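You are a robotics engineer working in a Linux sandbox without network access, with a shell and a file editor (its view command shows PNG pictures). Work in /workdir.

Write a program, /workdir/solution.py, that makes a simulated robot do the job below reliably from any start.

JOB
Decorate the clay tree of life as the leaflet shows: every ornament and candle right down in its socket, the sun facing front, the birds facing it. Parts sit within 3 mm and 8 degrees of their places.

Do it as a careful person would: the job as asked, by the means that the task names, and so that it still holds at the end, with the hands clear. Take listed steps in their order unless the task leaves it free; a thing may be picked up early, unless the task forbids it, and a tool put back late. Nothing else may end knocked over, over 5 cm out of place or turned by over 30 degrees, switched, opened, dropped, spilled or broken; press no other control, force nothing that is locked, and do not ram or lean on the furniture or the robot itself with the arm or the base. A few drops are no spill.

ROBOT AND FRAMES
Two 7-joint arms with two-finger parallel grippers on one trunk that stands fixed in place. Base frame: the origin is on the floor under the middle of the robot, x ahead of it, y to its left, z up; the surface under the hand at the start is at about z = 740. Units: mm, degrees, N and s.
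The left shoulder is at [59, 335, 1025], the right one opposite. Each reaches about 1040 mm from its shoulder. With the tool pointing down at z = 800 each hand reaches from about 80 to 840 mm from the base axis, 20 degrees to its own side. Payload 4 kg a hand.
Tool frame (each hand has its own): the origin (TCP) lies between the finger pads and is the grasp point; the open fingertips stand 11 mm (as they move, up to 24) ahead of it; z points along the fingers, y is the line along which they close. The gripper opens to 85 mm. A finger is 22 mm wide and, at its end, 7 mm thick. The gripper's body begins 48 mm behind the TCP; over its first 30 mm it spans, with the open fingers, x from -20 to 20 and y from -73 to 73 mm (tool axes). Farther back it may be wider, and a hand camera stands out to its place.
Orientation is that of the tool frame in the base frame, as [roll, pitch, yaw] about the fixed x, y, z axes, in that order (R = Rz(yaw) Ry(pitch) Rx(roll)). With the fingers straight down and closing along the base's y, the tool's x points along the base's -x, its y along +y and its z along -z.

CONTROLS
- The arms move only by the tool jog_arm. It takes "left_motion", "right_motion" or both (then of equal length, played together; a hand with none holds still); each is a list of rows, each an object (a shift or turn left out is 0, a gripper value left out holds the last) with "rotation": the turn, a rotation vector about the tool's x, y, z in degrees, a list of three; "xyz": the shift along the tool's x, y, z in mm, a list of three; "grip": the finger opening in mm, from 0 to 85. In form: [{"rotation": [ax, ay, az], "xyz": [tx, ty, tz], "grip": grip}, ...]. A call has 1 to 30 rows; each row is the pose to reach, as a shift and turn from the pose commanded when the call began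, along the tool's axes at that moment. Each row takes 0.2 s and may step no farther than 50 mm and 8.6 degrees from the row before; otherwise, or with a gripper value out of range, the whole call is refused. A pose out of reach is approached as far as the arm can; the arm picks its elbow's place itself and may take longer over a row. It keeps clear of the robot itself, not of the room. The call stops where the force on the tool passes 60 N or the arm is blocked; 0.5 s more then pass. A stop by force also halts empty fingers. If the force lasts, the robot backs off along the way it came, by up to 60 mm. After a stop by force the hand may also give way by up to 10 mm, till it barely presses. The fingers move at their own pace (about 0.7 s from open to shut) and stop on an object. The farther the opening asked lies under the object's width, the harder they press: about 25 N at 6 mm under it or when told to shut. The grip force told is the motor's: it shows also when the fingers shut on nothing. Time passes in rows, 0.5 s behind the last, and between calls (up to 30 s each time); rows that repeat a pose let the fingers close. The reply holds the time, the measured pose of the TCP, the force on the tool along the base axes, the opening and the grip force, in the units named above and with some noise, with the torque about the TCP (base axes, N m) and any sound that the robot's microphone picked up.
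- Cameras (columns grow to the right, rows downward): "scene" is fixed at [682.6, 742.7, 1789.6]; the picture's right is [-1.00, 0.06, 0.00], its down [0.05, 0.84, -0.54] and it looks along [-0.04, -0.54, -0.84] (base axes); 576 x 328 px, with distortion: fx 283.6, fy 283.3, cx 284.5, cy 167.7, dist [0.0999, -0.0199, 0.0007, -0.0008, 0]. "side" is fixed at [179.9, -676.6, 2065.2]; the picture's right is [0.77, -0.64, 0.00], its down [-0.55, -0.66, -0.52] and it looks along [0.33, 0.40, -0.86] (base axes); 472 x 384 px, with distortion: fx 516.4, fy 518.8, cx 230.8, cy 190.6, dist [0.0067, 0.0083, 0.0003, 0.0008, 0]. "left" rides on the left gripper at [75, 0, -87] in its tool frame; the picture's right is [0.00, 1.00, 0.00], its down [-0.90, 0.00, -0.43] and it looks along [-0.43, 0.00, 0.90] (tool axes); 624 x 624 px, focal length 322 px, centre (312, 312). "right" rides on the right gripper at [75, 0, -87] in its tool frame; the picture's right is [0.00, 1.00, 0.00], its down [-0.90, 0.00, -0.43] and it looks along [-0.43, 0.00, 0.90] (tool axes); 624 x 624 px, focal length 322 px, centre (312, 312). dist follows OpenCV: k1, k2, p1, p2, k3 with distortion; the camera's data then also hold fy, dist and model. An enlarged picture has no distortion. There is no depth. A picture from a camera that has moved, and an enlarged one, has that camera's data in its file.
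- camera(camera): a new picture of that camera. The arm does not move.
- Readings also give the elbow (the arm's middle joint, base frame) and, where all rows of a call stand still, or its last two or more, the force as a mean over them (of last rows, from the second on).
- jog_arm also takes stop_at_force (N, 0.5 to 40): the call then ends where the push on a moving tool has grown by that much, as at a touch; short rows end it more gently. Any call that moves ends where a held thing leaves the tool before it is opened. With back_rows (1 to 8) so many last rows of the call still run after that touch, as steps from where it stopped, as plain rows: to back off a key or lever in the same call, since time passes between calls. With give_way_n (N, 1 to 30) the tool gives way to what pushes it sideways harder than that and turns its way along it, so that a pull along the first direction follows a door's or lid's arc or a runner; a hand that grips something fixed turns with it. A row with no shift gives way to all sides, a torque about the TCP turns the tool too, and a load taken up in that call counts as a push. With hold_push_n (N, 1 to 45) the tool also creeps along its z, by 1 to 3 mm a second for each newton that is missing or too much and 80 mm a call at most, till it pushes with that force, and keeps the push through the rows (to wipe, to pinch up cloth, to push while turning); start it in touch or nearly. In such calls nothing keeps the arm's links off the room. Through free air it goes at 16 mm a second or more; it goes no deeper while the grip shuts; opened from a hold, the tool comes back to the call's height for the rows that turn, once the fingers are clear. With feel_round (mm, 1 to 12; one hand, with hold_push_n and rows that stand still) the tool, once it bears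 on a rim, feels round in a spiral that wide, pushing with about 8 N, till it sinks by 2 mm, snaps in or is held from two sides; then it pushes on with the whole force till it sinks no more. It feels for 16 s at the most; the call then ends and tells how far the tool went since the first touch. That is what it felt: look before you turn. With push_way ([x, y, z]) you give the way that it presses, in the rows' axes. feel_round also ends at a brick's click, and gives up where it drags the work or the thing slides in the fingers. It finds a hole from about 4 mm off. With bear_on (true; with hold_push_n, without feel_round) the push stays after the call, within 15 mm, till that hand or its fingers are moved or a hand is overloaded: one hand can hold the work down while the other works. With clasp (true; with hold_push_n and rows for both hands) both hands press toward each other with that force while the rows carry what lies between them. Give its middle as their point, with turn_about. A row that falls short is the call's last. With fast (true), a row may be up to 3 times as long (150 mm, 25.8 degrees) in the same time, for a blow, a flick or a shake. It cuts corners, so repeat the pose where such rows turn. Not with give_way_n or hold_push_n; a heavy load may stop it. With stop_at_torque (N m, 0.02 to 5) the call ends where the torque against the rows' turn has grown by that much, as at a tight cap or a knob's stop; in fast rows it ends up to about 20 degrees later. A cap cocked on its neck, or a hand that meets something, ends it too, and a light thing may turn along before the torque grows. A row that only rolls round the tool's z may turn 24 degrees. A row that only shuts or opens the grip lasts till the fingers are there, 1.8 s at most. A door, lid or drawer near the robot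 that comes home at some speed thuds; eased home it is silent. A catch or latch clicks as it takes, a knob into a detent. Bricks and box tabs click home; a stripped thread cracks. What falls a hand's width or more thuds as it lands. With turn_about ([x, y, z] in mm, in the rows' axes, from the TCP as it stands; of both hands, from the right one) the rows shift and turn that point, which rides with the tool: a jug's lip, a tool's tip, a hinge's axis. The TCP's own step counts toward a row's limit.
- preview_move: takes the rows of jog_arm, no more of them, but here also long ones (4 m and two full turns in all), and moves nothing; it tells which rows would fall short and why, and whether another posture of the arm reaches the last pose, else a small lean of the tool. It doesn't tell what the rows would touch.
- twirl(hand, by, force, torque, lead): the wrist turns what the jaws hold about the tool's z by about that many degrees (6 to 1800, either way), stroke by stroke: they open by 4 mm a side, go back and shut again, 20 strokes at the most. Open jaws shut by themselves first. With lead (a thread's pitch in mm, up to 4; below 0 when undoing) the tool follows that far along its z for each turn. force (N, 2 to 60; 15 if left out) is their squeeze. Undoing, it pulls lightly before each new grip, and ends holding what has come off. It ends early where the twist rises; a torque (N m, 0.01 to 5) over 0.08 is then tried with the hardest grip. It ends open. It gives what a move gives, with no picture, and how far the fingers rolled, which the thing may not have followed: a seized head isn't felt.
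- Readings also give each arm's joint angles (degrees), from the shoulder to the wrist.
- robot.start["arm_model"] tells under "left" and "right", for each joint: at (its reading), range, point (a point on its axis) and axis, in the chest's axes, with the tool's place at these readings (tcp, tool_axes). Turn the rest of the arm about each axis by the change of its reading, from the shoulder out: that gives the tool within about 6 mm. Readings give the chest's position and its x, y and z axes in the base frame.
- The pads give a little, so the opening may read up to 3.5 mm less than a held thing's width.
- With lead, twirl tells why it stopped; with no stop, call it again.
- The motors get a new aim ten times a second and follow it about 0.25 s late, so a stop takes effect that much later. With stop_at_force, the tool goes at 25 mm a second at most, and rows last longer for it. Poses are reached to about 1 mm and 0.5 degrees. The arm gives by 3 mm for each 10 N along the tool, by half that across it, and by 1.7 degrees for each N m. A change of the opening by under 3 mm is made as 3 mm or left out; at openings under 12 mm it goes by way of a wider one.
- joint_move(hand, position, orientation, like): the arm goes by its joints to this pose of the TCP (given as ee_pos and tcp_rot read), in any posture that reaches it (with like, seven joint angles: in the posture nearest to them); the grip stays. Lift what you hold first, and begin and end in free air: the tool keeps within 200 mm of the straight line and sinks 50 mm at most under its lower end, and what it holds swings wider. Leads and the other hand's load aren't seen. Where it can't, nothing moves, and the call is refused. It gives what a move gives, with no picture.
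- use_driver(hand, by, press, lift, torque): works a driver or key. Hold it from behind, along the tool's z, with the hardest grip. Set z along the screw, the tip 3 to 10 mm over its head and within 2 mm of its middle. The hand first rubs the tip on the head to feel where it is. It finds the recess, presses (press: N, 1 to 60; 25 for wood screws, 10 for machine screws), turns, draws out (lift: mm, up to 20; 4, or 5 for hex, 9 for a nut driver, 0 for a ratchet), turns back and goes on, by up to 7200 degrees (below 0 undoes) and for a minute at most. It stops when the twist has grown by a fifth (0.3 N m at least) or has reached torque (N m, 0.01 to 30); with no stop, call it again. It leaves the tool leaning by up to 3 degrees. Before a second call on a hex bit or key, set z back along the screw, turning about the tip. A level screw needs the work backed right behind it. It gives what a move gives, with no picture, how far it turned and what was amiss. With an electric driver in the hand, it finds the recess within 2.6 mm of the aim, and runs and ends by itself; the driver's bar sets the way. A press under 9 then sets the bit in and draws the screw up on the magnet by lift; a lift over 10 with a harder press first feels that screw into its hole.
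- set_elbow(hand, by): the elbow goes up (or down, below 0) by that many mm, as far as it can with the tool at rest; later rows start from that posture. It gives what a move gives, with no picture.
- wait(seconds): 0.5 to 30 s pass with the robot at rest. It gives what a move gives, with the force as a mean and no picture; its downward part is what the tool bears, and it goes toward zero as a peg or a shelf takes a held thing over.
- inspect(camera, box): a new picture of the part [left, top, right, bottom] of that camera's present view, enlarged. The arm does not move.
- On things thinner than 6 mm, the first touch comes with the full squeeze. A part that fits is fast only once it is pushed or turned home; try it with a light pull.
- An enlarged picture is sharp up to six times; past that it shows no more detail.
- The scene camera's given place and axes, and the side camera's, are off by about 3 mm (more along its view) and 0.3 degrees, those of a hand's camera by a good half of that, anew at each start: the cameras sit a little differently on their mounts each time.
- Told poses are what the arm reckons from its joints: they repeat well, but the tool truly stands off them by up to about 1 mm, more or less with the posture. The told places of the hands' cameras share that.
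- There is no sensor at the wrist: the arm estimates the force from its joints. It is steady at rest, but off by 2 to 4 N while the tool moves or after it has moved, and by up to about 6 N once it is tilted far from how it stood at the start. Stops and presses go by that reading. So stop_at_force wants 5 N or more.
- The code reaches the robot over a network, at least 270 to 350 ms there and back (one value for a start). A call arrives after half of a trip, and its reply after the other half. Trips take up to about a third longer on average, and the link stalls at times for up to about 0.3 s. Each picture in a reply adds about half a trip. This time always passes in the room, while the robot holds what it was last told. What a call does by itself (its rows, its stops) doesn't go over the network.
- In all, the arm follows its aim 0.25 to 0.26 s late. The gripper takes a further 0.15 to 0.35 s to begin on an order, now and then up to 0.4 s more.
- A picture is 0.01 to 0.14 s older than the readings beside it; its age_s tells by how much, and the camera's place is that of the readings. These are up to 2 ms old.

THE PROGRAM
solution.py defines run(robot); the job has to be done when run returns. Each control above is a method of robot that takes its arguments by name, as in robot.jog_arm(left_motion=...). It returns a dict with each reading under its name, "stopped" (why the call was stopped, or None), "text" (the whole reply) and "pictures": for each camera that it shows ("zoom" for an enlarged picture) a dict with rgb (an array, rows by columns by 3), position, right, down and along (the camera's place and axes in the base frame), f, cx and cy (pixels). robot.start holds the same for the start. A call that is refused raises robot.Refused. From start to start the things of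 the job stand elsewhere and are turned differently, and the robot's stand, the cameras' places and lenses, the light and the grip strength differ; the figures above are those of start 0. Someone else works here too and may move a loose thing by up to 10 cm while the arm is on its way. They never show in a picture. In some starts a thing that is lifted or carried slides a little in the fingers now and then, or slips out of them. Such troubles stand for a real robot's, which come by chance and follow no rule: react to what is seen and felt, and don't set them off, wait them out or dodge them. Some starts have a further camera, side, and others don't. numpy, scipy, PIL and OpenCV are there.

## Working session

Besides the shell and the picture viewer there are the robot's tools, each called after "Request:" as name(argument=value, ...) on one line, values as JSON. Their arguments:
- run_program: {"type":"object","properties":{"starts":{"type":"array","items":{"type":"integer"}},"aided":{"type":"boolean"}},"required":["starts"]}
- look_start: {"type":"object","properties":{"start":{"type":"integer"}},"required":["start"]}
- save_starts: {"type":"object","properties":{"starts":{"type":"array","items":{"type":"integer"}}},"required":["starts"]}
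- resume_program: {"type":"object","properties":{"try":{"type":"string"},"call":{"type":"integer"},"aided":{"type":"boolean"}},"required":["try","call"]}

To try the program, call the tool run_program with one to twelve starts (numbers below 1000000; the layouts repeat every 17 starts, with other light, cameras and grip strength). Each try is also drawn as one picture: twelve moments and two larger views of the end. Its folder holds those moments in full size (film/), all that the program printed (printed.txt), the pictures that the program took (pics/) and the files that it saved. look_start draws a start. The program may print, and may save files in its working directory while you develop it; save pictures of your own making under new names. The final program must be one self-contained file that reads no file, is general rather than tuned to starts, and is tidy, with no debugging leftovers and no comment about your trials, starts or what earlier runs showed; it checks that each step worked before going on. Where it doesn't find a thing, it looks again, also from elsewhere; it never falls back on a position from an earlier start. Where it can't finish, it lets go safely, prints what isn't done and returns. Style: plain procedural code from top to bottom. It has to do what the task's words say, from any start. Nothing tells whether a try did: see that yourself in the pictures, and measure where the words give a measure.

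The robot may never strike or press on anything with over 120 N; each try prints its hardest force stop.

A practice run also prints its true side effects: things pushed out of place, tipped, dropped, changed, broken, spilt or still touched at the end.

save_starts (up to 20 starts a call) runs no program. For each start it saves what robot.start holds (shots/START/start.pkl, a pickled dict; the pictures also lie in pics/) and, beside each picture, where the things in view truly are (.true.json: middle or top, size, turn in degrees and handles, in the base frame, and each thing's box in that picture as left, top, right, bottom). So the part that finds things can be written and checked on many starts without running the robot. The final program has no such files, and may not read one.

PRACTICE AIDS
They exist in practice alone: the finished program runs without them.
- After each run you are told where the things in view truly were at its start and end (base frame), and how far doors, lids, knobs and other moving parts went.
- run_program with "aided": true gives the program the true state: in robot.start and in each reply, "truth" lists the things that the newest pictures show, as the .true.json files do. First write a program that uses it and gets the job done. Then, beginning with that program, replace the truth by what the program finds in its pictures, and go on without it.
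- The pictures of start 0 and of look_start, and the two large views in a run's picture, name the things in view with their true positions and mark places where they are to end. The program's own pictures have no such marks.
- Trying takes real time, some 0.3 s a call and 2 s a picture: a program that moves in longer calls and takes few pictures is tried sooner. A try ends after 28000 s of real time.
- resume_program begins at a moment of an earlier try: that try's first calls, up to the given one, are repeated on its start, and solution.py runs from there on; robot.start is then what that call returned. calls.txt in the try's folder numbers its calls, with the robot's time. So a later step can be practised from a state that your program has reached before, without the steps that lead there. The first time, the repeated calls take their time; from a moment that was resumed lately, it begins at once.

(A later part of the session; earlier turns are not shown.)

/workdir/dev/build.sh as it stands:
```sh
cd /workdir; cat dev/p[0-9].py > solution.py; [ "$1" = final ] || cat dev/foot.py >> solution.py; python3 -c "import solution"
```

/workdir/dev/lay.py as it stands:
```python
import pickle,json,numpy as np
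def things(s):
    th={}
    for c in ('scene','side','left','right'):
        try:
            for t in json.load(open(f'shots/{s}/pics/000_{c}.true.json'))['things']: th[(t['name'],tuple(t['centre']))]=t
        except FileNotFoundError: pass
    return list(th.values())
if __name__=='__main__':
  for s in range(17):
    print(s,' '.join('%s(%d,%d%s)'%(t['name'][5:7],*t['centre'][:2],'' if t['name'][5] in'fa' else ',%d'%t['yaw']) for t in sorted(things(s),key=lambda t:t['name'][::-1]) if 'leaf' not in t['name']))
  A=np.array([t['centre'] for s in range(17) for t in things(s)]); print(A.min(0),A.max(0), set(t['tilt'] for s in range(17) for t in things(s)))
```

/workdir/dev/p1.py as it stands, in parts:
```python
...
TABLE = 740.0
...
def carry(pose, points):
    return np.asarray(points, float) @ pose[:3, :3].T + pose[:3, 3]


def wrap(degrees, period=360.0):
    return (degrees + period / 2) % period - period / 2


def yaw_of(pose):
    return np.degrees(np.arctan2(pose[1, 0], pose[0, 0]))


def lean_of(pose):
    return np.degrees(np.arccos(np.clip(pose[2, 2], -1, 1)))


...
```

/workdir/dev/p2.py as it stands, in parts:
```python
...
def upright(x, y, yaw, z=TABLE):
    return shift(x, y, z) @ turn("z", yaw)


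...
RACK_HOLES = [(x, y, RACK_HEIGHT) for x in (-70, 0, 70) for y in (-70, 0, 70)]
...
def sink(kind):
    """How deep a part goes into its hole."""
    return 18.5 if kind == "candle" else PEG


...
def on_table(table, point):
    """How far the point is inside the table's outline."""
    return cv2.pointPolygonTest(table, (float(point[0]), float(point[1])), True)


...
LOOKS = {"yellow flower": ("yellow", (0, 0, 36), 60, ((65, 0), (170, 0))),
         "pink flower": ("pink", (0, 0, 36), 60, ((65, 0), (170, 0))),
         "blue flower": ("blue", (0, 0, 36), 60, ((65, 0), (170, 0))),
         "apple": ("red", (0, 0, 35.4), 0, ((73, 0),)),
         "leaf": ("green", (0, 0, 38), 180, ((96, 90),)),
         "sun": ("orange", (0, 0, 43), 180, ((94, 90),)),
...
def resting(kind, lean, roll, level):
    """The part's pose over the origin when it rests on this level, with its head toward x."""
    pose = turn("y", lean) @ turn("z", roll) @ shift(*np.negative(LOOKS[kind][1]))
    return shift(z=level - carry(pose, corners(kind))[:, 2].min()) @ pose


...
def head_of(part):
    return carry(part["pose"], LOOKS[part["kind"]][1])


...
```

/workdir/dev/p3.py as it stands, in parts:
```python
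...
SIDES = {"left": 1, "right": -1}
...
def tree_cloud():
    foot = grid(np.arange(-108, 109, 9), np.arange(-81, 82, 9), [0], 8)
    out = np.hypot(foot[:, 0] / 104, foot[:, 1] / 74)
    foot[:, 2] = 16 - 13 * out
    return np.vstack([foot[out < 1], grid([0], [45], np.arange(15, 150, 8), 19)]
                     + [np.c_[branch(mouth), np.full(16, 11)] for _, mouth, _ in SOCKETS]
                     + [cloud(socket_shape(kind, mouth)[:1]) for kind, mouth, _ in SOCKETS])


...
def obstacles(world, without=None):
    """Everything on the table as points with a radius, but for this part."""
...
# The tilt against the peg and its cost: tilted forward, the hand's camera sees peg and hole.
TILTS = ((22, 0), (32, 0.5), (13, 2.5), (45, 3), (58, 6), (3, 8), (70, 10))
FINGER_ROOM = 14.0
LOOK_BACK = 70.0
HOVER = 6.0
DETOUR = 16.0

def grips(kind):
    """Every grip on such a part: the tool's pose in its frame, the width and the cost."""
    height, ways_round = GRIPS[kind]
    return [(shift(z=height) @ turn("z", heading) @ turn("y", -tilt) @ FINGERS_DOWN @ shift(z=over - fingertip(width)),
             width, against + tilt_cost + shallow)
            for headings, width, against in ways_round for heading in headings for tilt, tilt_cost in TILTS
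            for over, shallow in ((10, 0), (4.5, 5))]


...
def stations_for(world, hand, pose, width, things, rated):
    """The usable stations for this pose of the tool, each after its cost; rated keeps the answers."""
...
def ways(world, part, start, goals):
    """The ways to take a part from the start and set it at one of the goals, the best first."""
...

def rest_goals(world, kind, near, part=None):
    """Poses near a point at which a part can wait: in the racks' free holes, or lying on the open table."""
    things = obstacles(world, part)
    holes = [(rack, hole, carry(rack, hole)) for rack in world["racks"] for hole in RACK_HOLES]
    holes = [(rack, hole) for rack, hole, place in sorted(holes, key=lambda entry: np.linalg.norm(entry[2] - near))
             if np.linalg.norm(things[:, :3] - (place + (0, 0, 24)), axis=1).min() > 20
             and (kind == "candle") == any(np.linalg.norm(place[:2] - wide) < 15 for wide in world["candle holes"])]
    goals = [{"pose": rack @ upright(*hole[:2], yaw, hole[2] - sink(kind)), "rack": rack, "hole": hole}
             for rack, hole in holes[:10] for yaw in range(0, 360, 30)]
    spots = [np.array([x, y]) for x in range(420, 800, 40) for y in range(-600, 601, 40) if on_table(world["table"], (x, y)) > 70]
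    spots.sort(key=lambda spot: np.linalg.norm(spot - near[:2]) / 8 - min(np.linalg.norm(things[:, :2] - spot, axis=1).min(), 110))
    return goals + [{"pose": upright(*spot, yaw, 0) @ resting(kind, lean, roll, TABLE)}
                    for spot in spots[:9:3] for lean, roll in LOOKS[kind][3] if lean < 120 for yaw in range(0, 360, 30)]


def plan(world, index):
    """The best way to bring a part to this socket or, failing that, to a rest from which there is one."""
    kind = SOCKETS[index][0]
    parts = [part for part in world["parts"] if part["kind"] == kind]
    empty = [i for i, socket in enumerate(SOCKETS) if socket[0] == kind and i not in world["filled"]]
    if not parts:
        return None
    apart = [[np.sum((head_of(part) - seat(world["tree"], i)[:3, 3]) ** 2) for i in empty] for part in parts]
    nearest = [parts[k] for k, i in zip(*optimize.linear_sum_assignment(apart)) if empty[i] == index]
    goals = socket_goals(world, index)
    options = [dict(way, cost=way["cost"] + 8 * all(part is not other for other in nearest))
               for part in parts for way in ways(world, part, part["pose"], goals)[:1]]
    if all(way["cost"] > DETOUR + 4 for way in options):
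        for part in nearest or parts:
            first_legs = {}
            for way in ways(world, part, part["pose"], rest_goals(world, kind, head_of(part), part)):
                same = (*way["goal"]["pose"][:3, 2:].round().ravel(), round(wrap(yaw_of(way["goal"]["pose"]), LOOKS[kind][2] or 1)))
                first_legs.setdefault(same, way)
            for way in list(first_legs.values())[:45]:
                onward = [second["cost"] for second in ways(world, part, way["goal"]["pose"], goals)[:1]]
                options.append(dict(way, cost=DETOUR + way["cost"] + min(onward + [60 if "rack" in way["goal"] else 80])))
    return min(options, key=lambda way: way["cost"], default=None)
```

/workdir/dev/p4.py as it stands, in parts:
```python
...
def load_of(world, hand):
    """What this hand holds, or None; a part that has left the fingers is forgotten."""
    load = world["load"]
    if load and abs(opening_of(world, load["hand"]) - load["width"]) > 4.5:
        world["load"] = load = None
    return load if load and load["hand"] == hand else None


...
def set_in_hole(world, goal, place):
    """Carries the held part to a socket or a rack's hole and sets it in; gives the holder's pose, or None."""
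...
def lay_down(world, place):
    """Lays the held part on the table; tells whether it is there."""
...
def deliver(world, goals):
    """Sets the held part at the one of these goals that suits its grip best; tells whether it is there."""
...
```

```bash
cd /workdir && cat dev/p4.py; cat dev/foot.py; cat dev/t4.py; cat dev/lg.sh
```

```text
# ---------------------------------------------------------------- moving and looking

def note_reply(world, reply):
    world["now"] = reply
    for hand in SIDES:
        world["tool"][hand] = shift(*reply[hand + "_ee_pos"])
        world["tool"][hand][:3, :3] = Rotation.from_euler("xyz", reply[hand + "_tcp_rot"], degrees=True).as_matrix()


def where(world, hand):
    """The hand's present station; its wrist joints tell the heading's whole turns."""
    joints, tool = world["now"][hand + "_joint angles"], world["tool"][hand]
    return station_of(tool, wrist_of(world, hand, tool)[1] + SIDES[hand] * (180 - joints[4] - joints[6]))


def opening_of(world, hand):
    return world["now"][hand + "_grip_width"]


def rows_for(world, hand, stations):
    """The stations as rows; a turn of more than half a circle keeps its sense."""
    rows, last = [], np.zeros(3)
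    for station in stations:
        move = inverse(world["tool"][hand]) @ pose_of(station)
        short = Rotation.from_matrix(move[:3, :3]).as_rotvec(degrees=True)
        last = min(short, short * (1 - 360 / max(np.linalg.norm(short), 1e-9)), key=lambda spin: np.linalg.norm(spin - last))
        rows.append({"xyz": move[:3, 3].tolist(), "rotation": last.tolist()})
    return rows


def in_reach(world, hand, stations):
    """Asks the robot whether the hand can go through these stations."""
    stations = stations[::-int(np.ceil(len(stations) / 28))][::-1]
    try:
        return "fall short" not in world["robot"].preview_move(**{hand + "_motion": rows_for(world, hand, stations)})["text"]
    except world["robot"].Refused:
        return False


def drive(world, hand, stations, grip=None, **options):
    """Goes through the stations, one a row; tells whether the hand got there."""
    for first in range(0, len(stations), 22):
        batch = stations[first:first + 22]
        rows = rows_for(world, hand, batch)
        if grip is not None:
            rows[0]["grip"] = float(grip)
        try:
            note_reply(world, world["robot"].jog_arm(**{hand + "_motion": rows}, **options))
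        except world["robot"].Refused:
            return False
        if world["now"]["stopped"] or np.linalg.norm(world["tool"][hand][:3, 3] - batch[-1][:3]) > 5:
            return False
    return True


def straight(world, hand, goal, step=14.0, **options):
    start = where(world, hand)
    return drive(world, hand, paced(start, [goal], step), **options)


def set_fingers(world, hand, opening):
    note_reply(world, world["robot"].jog_arm(**{hand + "_motion": [{"grip": float(np.clip(opening, 0, 85))}]}))


def load_of(world, hand):
    """What this hand holds, or None; a part that has left the fingers is forgotten."""
    load = world["load"]
    if load and abs(opening_of(world, load["hand"]) - load["width"]) > 4.5:
        world["load"] = load = None
    return load if load and load["hand"] == hand else None


def travel(world, hand, goal, opening=None):
    """Takes the hand to a station by a way that is clear of everything; tells whether it got there."""
    start, load = where(world, hand), load_of(world, hand)
    shape = hand_shape(max(opening or 0, opening_of(world, hand)), load)
    for _, path in zip(range(8), routes(world, hand, start, goal, shape, obstacles(world))):
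        if in_reach(world, hand, path):
            return drive(world, hand, paced(start, path, 30 if load else 42), opening)
    return False


def outlook(world, hand, x, y, z, heading=0, tilt=10):
    """A station to look from; the heading is taken against the arm's bearing."""
    bearing = np.degrees(np.arctan2(*((x, y) - world["shoulder"][hand][:2])[::-1]))
    return within_reach(world, hand, np.array([x, y, z, bearing + SIDES[hand] * (12 + heading), tilt, 0.0]))


def park(world, hand):
    goal = outlook(world, hand, 410, SIDES[hand] * 470, 1070)
    if np.abs(where(world, hand) - goal).max() < 5 or travel(world, hand, goal):
        return True
    here = where(world, hand)
    straight(world, hand, within_reach(world, hand, raised(here, 1070 - here[2])), 30)
    return straight(world, hand, goal, 30)


def picture(world, hand, point=None, half=None):
    """A picture from the hand: wide, or enlarged to half mm on each side of a point."""
    lens, tool = world["lens"][hand], world["tool"][hand]
    size = 2 * lens["centre"].min()
    middle, reach = lens["centre"] - (0, 0.135 * size), 0.365 * size
    if point is not None:
        view = dict(lens, pose=tool @ lens["mount"])
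        reach = np.clip(lens["f"] * half / max(depth(view, point), 50), size / 12, size / 2)
        middle = np.clip(project(view, point), reach, size - reach)
    corner = np.maximum(middle - reach, 0).astype(int)
    shot = world["robot"].inspect(camera=hand, box=np.r_[corner, corner + int(2 * reach)].tolist())["pictures"]["zoom"]
    world["tool"][hand] = told(shot) @ inverse(lens["mount"])
    return make_picture(shot, hand, world["tool"][hand], opening_of(world, hand), lens["offset"], lens["grey"])


def held_pieces(pic, load):
    return [points for _, points in placed(SHAPES[load["kind"]], pic["tool"] @ load["held"])]


def calibrate(world, hand, pics):
    """Learns from the first pictures how the camera sits and how it sees the table's grey."""
    lens = world["lens"][hand]
    lens["grey"], lens["offset"] = table_grey(pics), camera_offset(pics)
    for pic in pics:
        pic.update(pose=shift(*(pic["tool"][:3, :3] @ lens["offset"])) @ pic["pose"], grey=lens["grey"], maps={})


def tour(world, outlooks):
    """Wide pictures from each hand in turn: from where it parks, and from these places on its side."""
    pics = []
    for hand in sorted(SIDES, key=lambda hand: world["tool"][hand][2, 3]):
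        park(world, hand)
    for hand, side in SIDES.items():
        if not load_of(world, hand):
            set_fingers(world, hand, 85)
        own = [picture(world, hand)]
        for x, y, *rest in outlooks:
            if travel(world, hand, outlook(world, hand, x, side * y, *rest)):
                own.append(picture(world, hand))
        park(world, hand)
        for pic in own if load_of(world, hand) else ():
            paint(pic["free"], project(pic, np.vstack(held_pieces(pic, world["load"]))), 0)
        if not world["lens"][hand]["grey"].any():
            calibrate(world, hand, own)
        pics += own
    return pics


def check_seat(pics, tree, index):
    """The part in this socket as the pictures show it, and whether it sits as it should."""
    kind, goal = SOCKETS[index][0], seat(tree, index)
    pics = [pic for pic in pics if in_view(pic, carry(goal, LOOKS[kind][1]))]
    pics = sorted(pics, key=lambda pic: depth(pic, goal[:3, 3]))[:4]
    best = None
    for up in (0, 5, 10, 16):
        pose, support = fit(pics, showing(kind, True), shift(z=up) @ goal, (0.5, 0.5, 4, 1.5, 1.5, 12), (4, 3, 2, 1.2), pivot=(0, 0, 12))
        score = (support + max([match(pic, kind, pose, True, 1, {})[0] for pic in pics] + [0])) / 2
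        if best is None or score > best["score"] + 0.05:
            best = {"kind": kind, "pose": pose, "sunk": True, "score": score}
        if best["score"] > 0.7:
            break
    if best["score"] < 0.45:
        return None, False
    off = inverse(goal) @ best["pose"]
    return best, off[2, 3] < 2.2 and lean_of(off) < 6.5 and abs(wrap(yaw_of(off), LOOKS[kind][2] or 1)) < 6


def survey(world):
    """Looks over the whole table and finds everything anew; where a thing is missing, also from elsewhere."""
    pics = []
    for outlooks in (((640, 400, 1050), (640, 130, 1050), (420, 140, 1070)),
                     ((560, 620, 1050, 20), (740, 300, 1040, 0, 25), (600, 250, 1050, 250), (600, 40, 1060, 150, 0))):
        pics += tour(world, outlooks)
        tree, support = find_tree(pics, world["filled"])
        if support < 0.5:
            continue
        leaflet, score = find_leaflet(pics)
        world.update(tree=tree, table=find_table(pics), racks=find_racks(pics), leaflet=leaflet if score > 0.3 else None)
        seats = [check_seat(pics, tree, i) for i in range(len(SOCKETS))]
        world["filled"] = {i for i, (_, good) in enumerate(seats) if good}
        wanted = [kind for i, (kind, _, _) in enumerate(SOCKETS) if i not in world["filled"]]
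        for hand in SIDES:
            if load_of(world, hand) and world["load"]["kind"] in wanted:
                wanted.remove(world["load"]["kind"])
        parts = [part for part, good in seats if part and not good] + find_parts(world, pics, sorted(set(wanted)))
        world["parts"] = [part for i, part in enumerate(parts)
                          if sum(other["kind"] == part["kind"] for other in parts[:i]) < wanted.count(part["kind"])]
        world["candle holes"] += [part["pose"][:2, 3] for part in world["parts"] if part["kind"] == "candle" and part["sunk"]]
        if len(world["parts"]) == len(wanted):
            break


# ---------------------------------------------------------------- taking and setting a part

def look_at_part(world, hand, part):
    """The part as it stands now, from a close picture; None if it is not where it was."""
    pic = picture(world, hand, head_of(part), 55)
    _, pose = match(pic, part["kind"], part["pose"], part["sunk"], 10, {})
    seen = settle([pic], part["kind"], pose, part["sunk"], (4, 3, 2, 1.2, 0.8))
    return seen if seen["score"] > 0.55 else None


def let_go(world, hand, width):
    """Opens the fingers and draws them back."""
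    set_fingers(world, hand, width + FINGER_ROOM)
    world["load"] = None
    here = where(world, hand)
    return drive(world, hand, paced(here, [backed(here, 25), within_reach(world, hand, backed(here, LOOK_BACK))], 14))


def take(world, way):
    """Picks a part up; tells whether the hand holds it."""
    hand, part, width = way["hand"], way["part"], way["width"]
    park(world, next(other for other in SIDES if other != hand))
    if not travel(world, hand, within_reach(world, hand, backed(way["pick"], LOOK_BACK)), width + FINGER_ROOM):
        return False
    seen = look_at_part(world, hand, part)
    if seen is None:
        return False
    part.update(seen)
    pick = station_of(part["pose"] @ way["grip"], way["pick"][3])
    if clearance(obstacles(world, part), hand_shape(width + FINGER_ROOM), pick) < 1:
        return False
    if straight(world, hand, backed(pick, 45)) and straight(world, hand, pick, 5, stop_at_force=8):
        set_fingers(world, hand, width - 9)
        if -4.5 < opening_of(world, hand) - width < 3.5:
            held = inverse(world["tool"][hand]) @ part["pose"]
            held[1, 3] -= carry(held, (0, 0, GRIPS[part["kind"]][0]))[1]
            world["load"] = {"hand": hand, "kind": part["kind"], "held": held, "width": opening_of(world, hand), "tries": 0}
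            world["parts"] = [other for other in world["parts"] if other is not part]
            return straight(world, hand, raised(where(world, hand), 26), 6) and load_of(world, hand) is not None
    let_go(world, hand, width)
    return False


def look_in_hand(pic, load):
    """Brings the held part's pose up to date, since it may have slid; tells whether the picture shows it."""
    tool, pivot = pic["tool"], (0, 0, GRIPS[load["kind"]][0])

    def attempt(start, loose, reaches):
        pose, support = fit([pic], SHAPES[load["kind"]], tool @ start, loose, reaches, axes=tool[:3, :3], pivot=pivot)
        return inverse(tool) @ pose, support

    best, support = attempt(load["held"], (1.5, 0.6, 0.8, 1.5, 2, 2), (2.5, 1.5, 1, 0.6))
    if support < 0.75:
        middle = carry(load["held"], pivot)
        for pitch in (0, -12, 12, -25, 25):
            for sag in (0, 4, 9):
                start = shift(*(middle - sag * tool[2, :3])) @ turn("y", pitch) @ shift(*-middle) @ load["held"]
                pose, share = attempt(start, (4, 0.8, 4, 3, 10, 4), (4, 3, 2, 1.2, 0.8, 0.6))
                if share > support + 0.05:
                    best, support = pose, share
    if support > 0.45:
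        load["held"] = best
    return support > 0.45


def look_at_holder(world, pic, holder, goal, loose):
    """The pose of the goal's tree or rack as this picture shows it; None if it is not where it was."""
    blinds = held_pieces(pic, world["load"]) + [points for part in world["parts"] for _, points in placed(SHAPES[part["kind"]], part["pose"])]
    if "socket" in goal:
        shape, mouth = tree_shape(world["filled"]), SOCKETS[goal["socket"]][1]
        blinds += worn(holder, world["filled"])
    else:
        shape, mouth = [("hole", lathe([(7.5 if world["load"]["kind"] == "candle" else 3.4, 0)]) + goal["hole"])], goal["hole"]
    holder, support = fit([pic], shape, holder, loose, (4, 2.5, 1.5, 1), blinds, pivot=mouth)
    return holder if support > 0.45 else None


def lower_into_hole(world, hand, kind):
    """Feels the peg into the hole that it hovers over; tells whether it went in."""
    start = where(world, hand)
    close = raised(start, 2 - HOVER)
    if not drive(world, hand, between(start, close, 2.0) + between(close, raised(start, -HOVER - 6), 0.7), stop_at_force=6):
        return False
    here = where(world, hand)
    drive(world, hand, between(here, raised(here, start[2] - HOVER - sink(kind) + 1 - here[2]), 1.5), stop_at_force=6)
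    return True


def set_in_hole(world, goal, place):
    """Carries the held part to a socket or a rack's hole and sets it in; gives the holder's pose, or None."""
    load = world["load"]
    hand, kind = load["hand"], load["kind"]
    holder = world["tree"] if "socket" in goal else goal["rack"]
    in_holder = inverse(holder) @ goal["pose"]

    def over(height):
        return station_of(shift(z=sink(kind) + height) @ holder @ in_holder @ inverse(load["held"]), place[3])

    def has_room():
        return clearance(obstacles(world), hand_shape(load["width"] + FINGER_ROOM), over(-sink(kind))) > 0

    if not travel(world, hand, within_reach(world, hand, over(45))):
        return None
    pic = picture(world, hand)
    if not look_in_hand(pic, load):
        return None
    holder = look_at_holder(world, pic, holder, goal, (2, 2, 1 if "socket" in goal else 0.2, 0.15, 0.15, 0.5))
    if holder is None or not has_room() or not straight(world, hand, over(HOVER + 6), 10):
        return None
    for _ in range(4):
        pic = picture(world, hand, carry(world["tool"][hand] @ load["held"], (0, 0, 8)), 48)
        if not load_of(world, hand) or not look_in_hand(pic, load):
            break
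        holder = look_at_holder(world, pic, holder, goal, (0.6, 0.6, 0.2, 0.05, 0.05, 0.1))
        if holder is None or not has_room() or not straight(world, hand, over(HOVER), 4):
            break
        if lower_into_hole(world, hand, kind):
            let_go(world, hand, load["width"])
            return holder
        straight(world, hand, raised(where(world, hand), 8), 3)
    straight(world, hand, within_reach(world, hand, raised(where(world, hand), 25)), 8)
    return None


def lay_down(world, place):
    """Lays the held part on the table; tells whether it is there."""
    load = world["load"]
    if not travel(world, load["hand"], raised(place, 30)) or not straight(world, load["hand"], raised(place, 8), 8):
        return False
    straight(world, load["hand"], raised(place, 0.5), 1.2, stop_at_force=6)
    return let_go(world, load["hand"], load["width"])


def deliver(world, goals):
    """Sets the held part at the one of these goals that suits its grip best; tells whether it is there."""
    load = world["load"]
    hand, things, rated = load["hand"], obstacles(world), {}
    heading = where(world, hand)[3]
    options = [(cost + 0.012 * abs(place[3] - heading), place, goal) for goal in goals
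               for cost, place in stations_for(world, hand, goal["pose"] @ inverse(load["held"]), load["width"], things, rated)]
    load["tries"] += 1
    if not options:
        return False
    _, place, goal = min(options, key=lambda option: option[0])
    if "socket" in goal:
        tree = set_in_hole(world, goal, place)
        if tree is None or not check_seat([picture(world, hand, carry(goal["pose"], (0, 0, 25)), 60)], tree, goal["socket"])[1]:
            return False
        world["filled"].add(goal["socket"])
        return True
    if set_in_hole(world, goal, place) is None if "rack" in goal else not lay_down(world, place):
        return False
    world["parts"].append({"kind": load["kind"], "pose": goal["pose"], "sunk": "rack" in goal, "score": 1.0})
    return True


def put_away(world):
    """Frees the hand: the part goes into a rack or onto the table."""
    for in_rack in (True, False, False):
        load = world["load"] and load_of(world, world["load"]["hand"])
        if load:
            goals = rest_goals(world, load["kind"], world["tool"][load["hand"]][:3, 3])
            deliver(world, [goal for goal in goals if ("rack" in goal) == in_rack])
    return world["load"] is None


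def fill(world, index):
    """Brings a part to this socket, if need be by way of a rest; tells whether it sits there."""
    load = world["load"]
    if load and load["kind"] == SOCKETS[index][0] and load["tries"] < 2:
        return deliver(world, socket_goals(world, index))
    if not put_away(world):
        return False
    for _ in range(3):
        way = plan(world, index)
        if way is None:
            return False
        direct = "socket" in way["goal"]
        if not take(world, way) or not deliver(world, socket_goals(world, index) if direct else [way["goal"]]):
            world["failed"].append(way["pick"])
            return False
        if direct:
            return True
    return False


def next_socket(world, tries):
    """The next empty socket in the leaflet's order; a row is worked from one end to the other."""
    rows = [number for number, step in enumerate(STEPS) for _ in step]
    empty = [i for i in range(len(SOCKETS)) if i not in world["filled"] and tries[i] < 7]
    return min(empty, key=lambda i: (tries[i] >= 5, rows[i], seat(world["tree"], i)[1, 3] * (-1) ** (rows[i] + 1)), default=None)


def run(robot):
    world = {"robot": robot, "tool": {}, "lens": {}, "shoulder": {}, "tree": None, "table": None, "leaflet": None,
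             "racks": [], "parts": [], "filled": set(), "load": None, "failed": [], "candle holes": []}
    note_reply(world, robot.start)
    for hand in SIDES:
        shot = robot.start["pictures"][hand]
        world["shoulder"][hand] = np.add(robot.start["chest position"], robot.start["arm_model"][hand]["point"][1])
        world["lens"][hand] = {"mount": inverse(world["tool"][hand]) @ told(shot), "f": shot["f"], "offset": np.zeros(3),
                               "centre": np.array([shot["cx"], shot["cy"]]), "grey": np.zeros(2)}
    survey(world)
    if world["tree"] is None:
        print("Nothing is done: the tree was not found.")
        return
    tries = [0] * len(SOCKETS)
    while (index := next_socket(world, tries)) is not None:
        tries[index] += 1
        if not fill(world, index) or next_socket(world, tries) is None:
            survey(world)
    put_away(world)
    for hand in SIDES:
        park(world, hand)
    left_out = [kind for i, (kind, _, _) in enumerate(SOCKETS) if i not in world["filled"]]
    print("Not in place: " + ", ".join(left_out) if left_out else "Every ornament and candle is in its socket.")


# ======== dev logging
import time as _t, pickle as _pk, traceback as _tb
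_log=open('log.txt','w'); _n=[0]; _W={}
def _L(*a):
    print(*a,file=_log); _log.flush()
def _f(x):
    if isinstance(x,np.ndarray):
        if x.shape==(4,4): return 'T(%.1f %.1f %.1f y%.1f l%.1f)'%(*x[:3,3],yaw_of(x),lean_of(x))
        return '['+' '.join('%.1f'%v for v in x.ravel()[:8])+']'
    if isinstance(x,(float,np.floating)): return '%.2f'%x
    if isinstance(x,dict):
        if 'robot' in x: return ''
        if 'rgb' in x: return 'pic%d'%x.get('n',-1)
        if 'grip' in x: return 'way(%s %s w%.0f c%.1f pick%s to %s)'%(x['hand'],x['part']['kind'],x['width'],x['cost'],_f(x['pick']),_f(x['goal']))
        if 'held' in x: return '%s held %s'%(x['kind'],_f(x['held']))
        if 'pose' in x and 'kind' not in x: return 'socket%d'%x['socket'] if 'socket' in x else ('rack' if 'rack' in x else 'table')+_f(x['pose'])
        if 'kind' in x: return '%s %s sunk%d sc%.2f'%(x['kind'],_f(x['pose']),x['sunk'],x['score'])
        return '{}'
    if isinstance(x,(list,tuple)): return '('+', '.join(_f(v) for v in x[:4])+(' ..%d'%len(x) if len(x)>4 else '')+')'
    return str(x)
_depth=[0]
def _wrap(name,pre=False):
    if name not in globals(): return
    f=globals()[name]
    def g(*a,**k):
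        if pre: _L(' '*_depth[0]+'>',name,*map(_f,a))
        _depth[0]+=1
        try: r=f(*a,**k)
        finally: _depth[0]-=1
        if name=='check_seat' and len(a[0])>1 and (r[0] is None or r[1] and r[0]['score']>.7): return r
        _L(' '*_depth[0]+name,*([] if pre else map(_f,a)),'->',_f(r))
        if name=='survey':
            w=a[0]; _L('  tree',_f(w['tree']),'racks',_f(w['racks']),'leaflet',_f(w['leaflet']),'filled',w['filled'],[ (h,_f(l['offset'])) for h,l in w['lens'].items()])
            for p in w['parts']: _L('   ',_f(p))
            _pk.dump({k:v for k,v in w.items() if k not in('robot','now')},open('world%d.pkl'%_n[0],'wb'))
        return r
    globals()[name]=g
for _x in 'survey fill take set_in_hole lay_down'.split(): _wrap(_x,True)
for _x in 'look_at_part look_in_hand look_at_holder lower_into_hole check_seat travel'.split(): _wrap(_x)
_fit=fit
def fit(pics,shape,pose,loose,reaches,*a,**k):
    r=_fit(pics,shape,pose,loose,reaches,*a,**k)
    import sys
    who=sys._getframe(1).f_code.co_name
    if who in('attempt','look_at_holder') and len(pics)==1: _L(' '*_depth[0]+'  fit',who,'d',_f(r[0][:3,3]-pose[:3,3]),'rot',_f(Rotation.from_matrix(r[0][:3,:3]@pose[:3,:3].T).as_rotvec(degrees=True)),'sup %.2f'%r[1])
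    return r
_picture=picture
def picture(world,*a):
    p=_picture(world,*a); p['n']=_n[0]; _n[0]+=1
    _pk.dump({k:(v.astype(np.uint8) if k in('rgb','free') else v) for k,v in p.items() if k!='maps'}|{'world':{k:v for k,v in world.items() if k not in('robot','now')},'truth':_W.get('truth')},open('p%03d.pkl'%p['n'],'wb'))
    return p
class _R:
    def __init__(s,r): s.r=r; s.start=r.start; s.Refused=r.Refused; s.c=0
    def __getattr__(s,n):
        def g(**k):
            s.c+=1
            try: r=getattr(s.r,n)(**k)
            except s.Refused as e: _L('   !! refused',n,str(e)[:300]); raise
            if 'truth' in r: _W['truth']=r['truth']
            if n=='preview_move' and 'short' in r['text']: _L('   !! preview',r['text'][:260])
            if n=='jog_arm':
                h='left' if 'left_motion' in k else 'right'; m=k[h+'_motion']
                if r['stopped'] or 'stop_at_force' in k or 'xyz' not in m[0] or 'sound' in r['text'] or 'short' in r['text']:
                    _L(' '*_depth[0]+'  #%d t%.0f jog'%(s.c,r['t']),len(m),_f(np.array(r[h+'_ee_pos'])),'F',_f(np.array(r[h+'_contact_force'])),'w',r[h+'_grip_width'],'gf',r[h+'_grip_force'],r['stopped'] or '',*[l for l in r['text'].split('\n') if 'sound' in l or 'short' in l])
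            return r
        return g
_run=run
def run(robot):
    t=_t.process_time()
    try: _run(_R(robot))
    except Exception: _L(_tb.format_exc()); print(_tb.format_exc()[-600:])
    if _W.get('truth'): _L('truth',len(_W['truth']))
    _L('cpu',round(_t.process_time()-t))
from lib import *
for s in sys.argv[1:]:
    w=pickle.load(open(f'dev/w{s}.pkl' if s.isdigit() else s,'rb')); w.update({'candle holes':[p['pose'][:2,3] for p in w['parts'] if p['kind']=='candle']},failed=[],filled=set(),shoulder={'left':np.array([59,335,1025.]),'right':np.array([59,-335,1025.])})
    print(s,w['tree'][:2,3],round(yaw_of(w['tree']))); out=[]; t0=time.time(); tries=[0]*17
    while (index:=next_socket(w,tries)) is not None:
        kind=SOCKETS[index][0]; tries[index]+=2; y=plan(w,index)
        if y is None: out.append(kind+' NONE'); tries[index]=9; continue
        g=y['goal']; w['parts']=[p for p in w['parts'] if p is not y['part']]
        th=lean_of(y['grip']@FINGERS_DOWN)
        if y['cost']>6 or 'socket' not in g: out.append('%s:%s c%.0f t%.0f w%.0f%s'%(kind[:3],y['hand'][0],y['cost'],th,y['width'],'' if 'socket' in g else ' ->rack' if 'rack' in g else ' ->table'))
        if 'socket' in g: w['filled'].add(index)
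        else: w['parts'].append(dict(kind=kind,pose=g['pose'],sunk='rack' in g))
    print('  ',' | '.join(out),round(time.time()-t0))
# compact log
grep -E '> take|attempt|check_seat|!!|False|None|Trace|Error|File|stop|sound|short|cpu|look_at_part' /workdir/runs/$1*/log.txt | sed -E 's/look_at_part.*-> /seen /; s/check_seat.* ([0-9]+) -> /seat \1 /; s/ +/ /g' | cut -c1-${2:-150}
```

```bash
cd /workdir && python3 - <<'E'
import re
p='dev/p3.py'; s=open(p).read()
s=s.replace("np.full(16, 11)","np.full(16, 9.5)")
s=s.replace('''TILTS = ((22, 0), (32, 0.5), (13, 2.5), (45, 3), (58, 6), (3, 8), (70, 10))
''','''TILTS = ((22, 0), (32, 0.5), (13, 2.5), (45, 3), (58, 6), (3, 8), (70, 10))
# A part that is only laid down elsewhere can be held at any tilt.
ANY_TILTS = [(sign * tilt, 2) for tilt in (10, 30, 50, 70, 85, 100) for sign in (1, -1)]
''')
s=s.replace('''def grips(kind):
    """Every grip''','''def grips(kind, tilts):
    """Every grip''')
s=s.replace("for heading in headings for tilt, tilt_cost in TILTS","for heading in headings for tilt, tilt_cost in tilts")
s=s.replace('''    for hand in SIDES:
        for grip, width, cost in grips(part["kind"]):
            for pick_cost, pick in stations_for(world, hand, start @ grip, width, things, rated):
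                pick_cost += sum(6 for failed in world["failed"] if np.abs(failed - pick).max() < 9)
                found += [{"part": part, "hand": hand, "grip": grip, "width": width, "goal": goal, "pick": pick,
                           "cost": cost + pick_cost + place_cost + 0.012 * abs(place[3] - pick[3])}
                          for goal in goals
''','''    for hand in SIDES:
        for grip, width, cost in grips(part["kind"], TILTS if lean_of(goals[0]["pose"]) < 12 else ANY_TILTS) if goals else ():
            for pick_cost, pick in stations_for(world, hand, start @ grip, width, things, rated):
                pick_cost += sum(6 for failed in world["failed"] if np.abs(failed - pick).max() < 9)
                found += [{"part": part, "hand": hand, "grip": grip, "width": width, "goal": goal, "pick": pick,
                           "cost": cost + pick_cost + place_cost + 0.012 * abs(place[3] - pick[3])}
                          for goal in goals
''')
a=s.index('def rest_goals'); b=s.index('def plan(')
s=s[:a]+'''def rack_goals(world, kind, near, things):
    """Poses in the racks' free holes, near a point."""
    holes = [(rack, hole, carry(rack, hole)) for rack in world["racks"] for hole in RACK_HOLES]
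    holes = [(rack, hole) for rack, hole, place in sorted(holes, key=lambda entry: np.linalg.norm(entry[2] - near))
             if np.linalg.norm(things[:, :3] - (place + (0, 0, 24)), axis=1).min() > 20
             and (kind == "candle") == any(np.linalg.norm(place[:2] - wide) < 15 for wide in world["candle holes"])]
    return [{"pose": rack @ upright(*hole[:2], yaw, hole[2] - sink(kind)), "rack": rack, "hole": hole}
            for rack, hole in holes[:10] for yaw in range(0, 360, 30)]


def table_goals(world, kind, near, things):
    """Poses in which a part can lie on the open table, near a point."""
    spots = [np.array([x, y]) for x in range(420, 800, 40) for y in range(-600, 601, 40) if on_table(world["table"], (x, y)) > 70]
    spots.sort(key=lambda spot: np.linalg.norm(spot - near[:2]) / 8 - min(np.linalg.norm(things[:, :2] - spot, axis=1).min(), 110))
    return [{"pose": upright(*spot, yaw, 0) @ resting(kind, lean, roll, TABLE)}
            for spot in spots[:9:3] for lean, roll in LOOKS[kind][3] if lean < 120 for yaw in range(0, 360, 30)]


'''+s[b:]
a=s.index('    if all(way["cost"] > DETOUR + 4')
s=s[:a]+'''    for rests, penalty in ((rack_goals, DETOUR), (table_goals, 1.5 * DETOUR)):
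        for part in nearest or parts if all(way["cost"] > penalty + 4 for way in options) else ():
            first_legs = {}
            for way in ways(world, part, part["pose"], rests(world, kind, head_of(part), obstacles(world, part))):
                same = (*way["goal"]["pose"][:3, 2:].round().ravel(), round(wrap(yaw_of(way["goal"]["pose"]), LOOKS[kind][2] or 1)))
                first_legs.setdefault(same, way)
            for way in list(first_legs.values())[:40]:
                onward = [second["cost"] for second in ways(world, part, way["goal"]["pose"], goals)[:1]]
                options.append(dict(way, cost=penalty + way["cost"] + min(onward + [60])))
    return min(options, key=lambda way: way["cost"], default=None)

'''
open(p,'w').write(s)
p='dev/p4.py'; s=open(p).read()
s=s.replace('''    for in_rack in (True, False, False):
        load = world["load"] and load_of(world, world["load"]["hand"])
        if load:
            goals = rest_goals(world, load["kind"], world["tool"][load["hand"]][:3, 3])
            deliver(world, [goal for goal in goals if ("rack" in goal) == in_rack])
''','''    for rests in (rack_goals, table_goals, table_goals):
        load = world["load"] and load_of(world, world["load"]["hand"])
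        if load:
            deliver(world, rests(world, load["kind"], world["tool"][load["hand"]][:3, 3], obstacles(world)))
''')
s=s.replace('''    if set_in_hole(world, goal, place) is None if "rack" in goal else not lay_down(world, place):
        return False
    world["parts"].append({"kind": load["kind"], "pose": goal["pose"], "sunk": "rack" in goal, "score": 1.0})
    return True
''','''    rests = set_in_hole(world, goal, place) is not None if "rack" in goal else lay_down(world, place)
    if rests:
        world["parts"].append({"kind": load["kind"], "pose": goal["pose"], "sunk": "rack" in goal, "score": 1.0})
    return rests
''')
open(p,'w').write(s)
E
sh dev/build.sh; cat dev/lib.py | head -50; cd /workdir; PYTHONPATH=dev:. timeout 550 python3 dev/t4.py 1 3 5 7 9 13
```

```text
import sys,pickle,time,glob; sys.path.insert(0,'/workdir/dev')
for f in sorted(glob.glob('/workdir/dev/p[0-9].py')): exec(compile(open(f).read(),f,'exec'))
from lay import things
def toolof(r,h):
    T=shift(*r[h+'_ee_pos']); T[:3,:3]=Rotation.from_euler('xyz',r[h+'_tcp_rot'],degrees=True).as_matrix(); return T
def draw(pic,shape,T,im=None,col=(0,255,255)):
    if im is None: im=np.ascontiguousarray(pic['rgb'][:,:,::-1]).astype(np.uint8)
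    _,px,_,_=outline(pic,placed(shape,T),[])
    for p in px: cv2.circle(im,(int(p[0]*16),int(p[1]*16)),12,col,-1,cv2.LINE_AA,4)
    return im
def surveypics(s,cal=True):
    o=pickle.load(open(f'/workdir/runs/008_start{s}/out.pkl','rb')); out=[]
    for hand in('left','right'):
        st=pickle.load(open(f'/workdir/shots/{s}/start.pkl','rb')); mount=inverse(toolof(st,hand))@told(st['pictures'][hand])
        mk=lambda off,g:[make_picture(P,h,told(P)@inverse(mount),r[h+'_grip_width'],off,g) for h,r,P in o if h==hand]
        pics=mk(np.zeros(3),(0,0)); g=table_grey(pics); off=camera_offset(pics) if cal else np.zeros(3)
        out+=mk(off,g)
    return out
def lp(run,n):
    d=glob.glob('/workdir/runs/%03d_*'%run)[0] if isinstance(run,int) else '/workdir/runs/'+run
    p=pickle.load(open(d+'/p%03d.pkl'%n,'rb')); p['rgb']=p['rgb'].astype(np.float32); p['free']=p['free'].astype(np.float32); p['maps']={}
    if n<8:
        w=pickle.load(open(sorted(glob.glob(d+'/world*.pkl'),key=lambda f:int(f.split('world')[1][:-4]))[0],'rb')); l=w['lens'][p['hand']]; p['world']=w
        p.update(pose=shift(*(p['tool'][:3,:3]@l['offset']))@p['pose'],grey=l['grey'])
    return p
def bgr(p): return np.ascontiguousarray(p['rgb'][:,:,::-1]).astype(np.uint8)
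def sheet(I,cols=4,s=.75,name='dev/a.png'):
    I=list(I)+[np.zeros_like(I[0])]*(-len(I)%cols)
    cv2.imwrite(name,cv2.resize(np.vstack([np.hstack(I[i:i+cols]) for i in range(0,len(I),cols)]),None,fx=s,fy=s,interpolation=cv2.INTER_AREA))
np.set_printoptions(suppress=True,precision=2,linewidth=200)Traceback (most recent call last):
  File "/workdir/dev/t4.py", line 1, in <module>
    from lib import *
  File "/workdir/dev/lib.py", line 2, in <module>
    for f in sorted(glob.glob('/workdir/dev/p[0-9].py')): exec(compile(open(f).read(),f,'exec'))
                                                          ~~~~^^^^^^^^^^^^^^^^^^^^^^^^^^^^^^^^^^
  File "/workdir/dev/p1.py", line 7, in <module>
    import cv2
ModuleNotFoundError: No module named 'cv2'
```

```bash
cd /workdir; timeout 550 python3 dev/t4.py 1 3 5 7 9 13
```

```text
1 [656.74 142.26] 107
   app:r c19 t22 w28 ->rack | lea:l c10 t22 w7 | lea:l c13 t22 w7 | lea:l c14 t22 w24 | bir:r c7 t22 w20 23
3 [681.27 -92.84] -165
   app:r c39 t85 w28 ->table | app:r c6 t22 w28 | lea:r c41 t32 w7 ->rack | lea:l c24 t58 w24 | bir:l c12 t45 w20 | sun:l c8 t45 w12 31
5 [634.91 125.03] -90
   pin:r c7 t22 w36 | blu:r c8 t45 w36 | bir:r c27 t22 w20 ->rack | bir:r c6 t32 w20 24
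7 [611.11 -46.42] -94
   app:r c37 t85 w28 ->table 19
9 [534.84 123.97] -90
   blu:r c8 t22 w36 | blu:r c21 t45 w36 35
13 [617.19 127.82] -78
   bir:r c28 t22 w20 ->rack | bir:l c7 t13 w20 29
```

Request:
run_program(starts=[0,3,5,7], aided=true)

```text
start 0: the program ran to its end; ended at 1095 s after 554 calls; force stops 0; side effects: none; picture: runs/013_start0/film.png
truly, at the start (base frame, mm): clay tree middle [651.0, 103.0, 832.0], turned -44.0 degrees; clay apple middle [485.0, 453.0, 764.0], turned -21.0 degrees; clay apple middle [598.0, -143.0, 764.0], turned -3.0 degrees; clay flower middle [584.0, 569.0, 762.0], turned -52.0 degrees; clay flower middle [540.0, -322.0, 762.0], turned 21.0 degrees; clay leaf middle [595.0, 332.0, 776.0], turned -90.0 degrees; clay leaf middle [710.0, -136.0, 776.0], turned -108.0 degrees; clay flower middle [522.0, 353.0, 762.0], turned -91.0 degrees; clay flower middle [748.0, -370.0, 762.0], turned -39.0 degrees; clay flower middle [896.0, 263.0, 762.0], turned -53.0 degrees; clay flower middle [489.0, -243.0, 762.0], turned -51.0 degrees; clay leaf middle [665.0, 400.0, 776.0], turned -90.0 degrees; clay leaf middle [843.0, -180.0, 776.0], turned -108.0 degrees; clay sun middle [735.0, 400.0, 778.0], turned -90.0 degrees; clay bird middle [665.0, 469.0, 773.0], turned -90.0 degrees; clay bird middle [756.0, -222.0, 773.0], turned -108.0 degrees
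truly, at the end (base frame, mm): clay tree middle [651.0, 103.0, 832.0], turned -44.0 degrees; clay apple middle [583.0, 78.0, 818.0], turned -24.0 degrees; clay apple middle [629.0, 33.0, 818.0], turned -6.0 degrees; clay flower middle [538.0, 120.0, 811.0], turned -44.0 degrees; clay flower middle [674.0, -9.0, 811.0], turned 17.0 degrees; clay leaf middle [495.0, 162.0, 814.0], turned 137.0 degrees; clay leaf middle [718.0, -51.0, 814.0], turned 136.0 degrees; clay flower middle [619.0, 119.0, 871.0], turned -104.0 degrees; clay flower middle [669.0, 72.0, 871.0], turned -44.0 degrees; clay flower middle [571.0, 165.0, 861.0], turned -42.0 degrees; clay flower middle [716.0, 27.0, 861.0], turned -44.0 degrees; clay leaf middle [764.0, -19.0, 854.0], turned -43.0 degrees; clay leaf middle [524.0, 210.0, 854.0], turned -43.0 degrees; clay sun middle [682.0, 135.0, 941.0], turned -45.0 degrees; clay bird middle [632.0, 183.0, 921.0], turned -43.0 degrees; clay bird middle [732.0, 88.0, 921.0], turned 136.0 degrees
Every ornament and candle is in its socket.

start 3: the program ran to its end; ended at 1062 s after 499 calls; force stops 0; side effects: none; picture: runs/013_start3/film.png
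truly, at the start (base frame, mm): clay tree middle [681.0, -93.0, 832.0], turned -165.0 degrees; clay apple middle [566.0, 358.0, 764.0], turned -33.0 degrees; clay apple middle [626.0, -237.0, 750.0], turned -136.0 degrees; clay flower middle [807.0, 99.0, 762.0], turned -113.0 degrees; clay flower middle [823.0, -289.0, 762.0], turned 132.0 degrees; clay leaf middle [595.0, 235.0, 776.0], turned -91.0 degrees; clay leaf middle [595.0, -282.0, 776.0], turned -90.0 degrees; clay flower middle [823.0, 297.0, 762.0], turned 118.0 degrees; clay flower middle [512.0, -350.0, 762.0], turned -15.0 degrees; clay flower middle [554.0, 88.0, 762.0], turned -39.0 degrees; clay flower middle [703.0, -520.0, 762.0], turned -169.0 degrees; clay leaf middle [666.0, 302.0, 776.0], turned -91.0 degrees; clay leaf middle [735.0, -282.0, 776.0], turned -90.0 degrees; clay sun middle [736.0, 300.0, 778.0], turned -91.0 degrees; clay bird middle [668.0, 371.0, 773.0], turned -91.0 degrees; clay bird middle [665.0, -349.0, 773.0], turned -90.0 degrees
truly, at the end (base frame, mm): clay tree middle [681.0, -93.0, 832.0], turned -165.0 degrees; clay apple middle [695.0, -22.0, 818.0], turned 123.0 degrees; clay apple middle [633.0, -39.0, 818.0], turned 90.0 degrees; clay flower middle [755.0, -6.0, 811.0], turned -104.0 degrees; clay flower middle [573.0, -55.0, 811.0], turned 135.0 degrees; clay leaf middle [515.0, -71.0, 814.0], turned -165.0 degrees; clay leaf middle [518.0, -127.0, 854.0], turned -165.0 degrees; clay flower middle [711.0, -75.0, 871.0], turned 135.0 degrees; clay flower middle [646.0, -93.0, 871.0], turned 14.0 degrees; clay flower middle [775.0, -57.0, 861.0], turned -45.0 degrees; clay flower middle [582.0, -110.0, 861.0], turned -166.0 degrees; clay leaf middle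 [812.0, 10.0, 814.0], turned -165.0 degrees; clay leaf middle [838.0, -40.0, 854.0], turned -162.0 degrees; clay sun middle [693.0, -137.0, 941.0], turned -167.0 degrees; clay bird middle [626.0, -155.0, 921.0], turned 16.0 degrees; clay bird middle [759.0, -119.0, 921.0], turned -165.0 degrees
Every ornament and candle is in its socket.

start 5: the program ran to its end; ended at 1912 s after 1103 calls; force stops 0; side effects: tree bird broken; picture: runs/013_start5/film.png
truly, at the start (base frame, mm): clay tree middle [635.0, 125.0, 832.0], turned -90.0 degrees; clay apple middle [839.0, 519.0, 764.0], turned 177.0 degrees; clay apple middle [794.0, -74.0, 764.0], turned 144.0 degrees; clay flower middle [498.0, 275.0, 762.0], turned -61.0 degrees; clay flower middle [748.0, -142.0, 762.0], turned -116.0 degrees; clay leaf middle [624.0, 362.0, 776.0], turned -81.0 degrees; clay leaf middle [525.0, -96.0, 776.0], turned -115.0 degrees; clay flower middle [483.0, 165.0, 762.0], turned 119.0 degrees; clay flower middle [765.0, 1.0, 762.0], turned 100.0 degrees; clay flower middle [483.0, 397.0, 762.0], turned -109.0 degrees; clay flower middle [495.0, -284.0, 752.0], turned 127.0 degrees; clay leaf middle [683.0, 440.0, 776.0], turned -81.0 degrees; clay leaf middle [652.0, -155.0, 776.0], turned -115.0 degrees; clay sun middle [752.0, 451.0, 778.0], turned -81.0 degrees; clay bird middle [672.0, 508.0, 773.0], turned -81.0 degrees; clay bird middle [560.0, -186.0, 773.0], turned -115.0 degrees
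truly, at the end (base frame, mm): clay tree middle [635.0, 125.0, 832.0], turned -90.0 degrees; clay apple middle [570.0, 157.0, 818.0], turned -171.0 degrees; clay apple middle [570.0, 93.0, 818.0], turned 150.0 degrees; clay flower middle [570.0, 219.0, 811.0], turned -90.0 degrees; clay flower middle [570.0, 31.0, 811.0], turned -151.0 degrees; clay leaf middle [570.0, 279.0, 814.0], turned -90.0 degrees; clay leaf middle [571.0, -29.0, 814.0], turned -90.0 degrees; clay flower middle [625.0, 159.0, 871.0], turned 150.0 degrees; clay flower middle [625.0, 91.0, 871.0], turned 31.0 degrees; clay flower middle [625.0, 225.0, 861.0], turned -90.0 degrees; clay flower middle [625.0, 25.0, 861.0], turned -151.0 degrees; clay leaf middle [625.0, 291.0, 854.0], turned -90.0 degrees; clay leaf middle [626.0, -41.0, 854.0], turned -90.0 degrees; clay sun middle [680.0, 125.0, 941.0], turned -89.0 degrees; clay bird middle [680.0, 194.0, 921.0], turned -90.0 degrees; clay bird middle [5506.0, -12941.0, -60001.0], turned -39.0 degrees
Not in place: bird, candle

start 7: the program ran to its end; ended at 1041 s after 517 calls; force stops 0; side effects: none; picture: runs/013_start7/film.png
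truly, at the start (base frame, mm): clay tree middle [611.0, -46.0, 832.0], turned -94.0 degrees; clay apple middle [705.0, 386.0, 764.0], turned 73.0 degrees; clay apple middle [780.0, -437.0, 750.0], turned 123.0 degrees; clay flower middle [755.0, -81.0, 762.0], turned -91.0 degrees; clay flower middle [729.0, -556.0, 762.0], turned -75.0 degrees; clay leaf middle [545.0, 182.0, 776.0], turned -90.0 degrees; clay leaf middle [610.0, -299.0, 776.0], turned -97.0 degrees; clay flower middle [503.0, 383.0, 762.0], turned -64.0 degrees; clay flower middle [536.0, -522.0, 762.0], turned -169.0 degrees; clay flower middle [569.0, 395.0, 762.0], turned -137.0 degrees; clay flower middle [437.0, -55.0, 762.0], turned 13.0 degrees; clay leaf middle [615.0, 250.0, 776.0], turned -90.0 degrees; clay leaf middle [749.0, -315.0, 776.0], turned -97.0 degrees; clay sun middle [685.0, 250.0, 778.0], turned -90.0 degrees; clay bird middle [615.0, 319.0, 773.0], turned -90.0 degrees; clay bird middle [671.0, -373.0, 773.0], turned -97.0 degrees
truly, at the end (base frame, mm): clay tree middle [611.0, -46.0, 832.0], turned -94.0 degrees; clay apple middle [548.0, -9.0, 818.0], turned 75.0 degrees; clay apple middle [544.0, -73.0, 818.0], turned 66.0 degrees; clay flower middle [540.0, -135.0, 811.0], turned -94.0 degrees; clay flower middle [552.0, 53.0, 811.0], turned -94.0 degrees; clay leaf middle [556.0, 113.0, 814.0], turned -94.0 degrees; clay leaf middle [536.0, -195.0, 814.0], turned -94.0 degrees; clay flower middle [603.0, -11.0, 871.0], turned 26.0 degrees; clay flower middle [599.0, -79.0, 871.0], turned -154.0 degrees; clay flower middle [608.0, 55.0, 861.0], turned -153.0 degrees; clay flower middle [594.0, -144.0, 861.0], turned 26.0 degrees; clay leaf middle [612.0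, 121.0, 854.0], turned -94.0 degrees; clay leaf middle [590.0, -211.0, 854.0], turned -94.0 degrees; clay sun middle [656.0, -49.0, 941.0], turned -93.0 degrees; clay bird middle [660.0, 20.0, 921.0], turned -94.0 degrees; clay bird middle [651.0, -118.0, 921.0], turned 86.0 degrees
Every ornament and candle is in its socket.
```

```bash
cd /workdir; grep -n "" runs/013_start5/log.txt | grep -n -i "bird" | head -5; awk '/> fill +14|> fill +15|> fill +16/{f=1} f' runs/013_start5/log.txt | head -5; grep -n '> fill' runs/013_start5/log.txt | tr '\n' ' '; wc -l runs/013_start5/log.txt; tail -1 runs/013_start*/log.txt
```

```text
27:27:    bird T(671.3 506.0 746.0 y-82.1 l0.1) sunk1 sc0.77
32:32:    bird T(560.7 -185.4 745.9 y-115.0 l0.1) sunk1 sc0.72
256:256:    bird T(560.7 -185.6 745.9 y-115.0 l0.1) sunk1 sc0.72
257:257:    bird T(671.5 506.2 746.0 y-82.1 l0.1) sunk1 sc0.71
375:375: > take  way(left bird w20 c3.5 pick[670.8 511.6 793.4 277.9 22.1 -0.0] to socket13)
> fill  15
 > take  way(left candle w14 c0.1 pick[736.3 520.6 806.9 316.2 22.0 0.0] to socket15)
  travel  left [717.3 538.7 871.8 316.2 22.0 0.0] 28.00 -> True
  look_at_part  left candle T(740.2 516.9 743.4 y-3.8 l0.0) sunk1 sc0.73 -> candle T(739.8 519.9 743.4 y0.8 l0.4) sunk1 sc0.76
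    #297 t606 jog 13 [736.3 522.9 807.5] F [1.7 -2.1 3.0] w 28.1 gf 0.1 
33:> fill  4 57:> fill  2 81:> fill  0 105:> fill  1 130:> fill  3 154:> fill  5 178:> fill  11 202:> fill  9 226:> fill  7 259:> fill  7 277:> fill  6 302:> fill  8 326:> fill  10 350:> fill  15 374:> fill  13 398:> fill  12 437:> fill  14 469:> fill  8 496:> fill  14 523:> fill  14 565:> fill  14 594:> fill  8 617:> fill  14 657:> fill  8 672:> fill  16 687:> fill  16 702:> fill  16 719:> fill  8 736:> fill  16 753:> fill  16 770:> fill  8 787:> fill  8 804:> fill  14 819:> fill  14 834:> fill  16 851:> fill  16 882:> fill  7 935:> fill  11 987 runs/013_start5/log.txttail: option used in invalid context -- 1
```

View /workdir/runs/013_start5/film.png

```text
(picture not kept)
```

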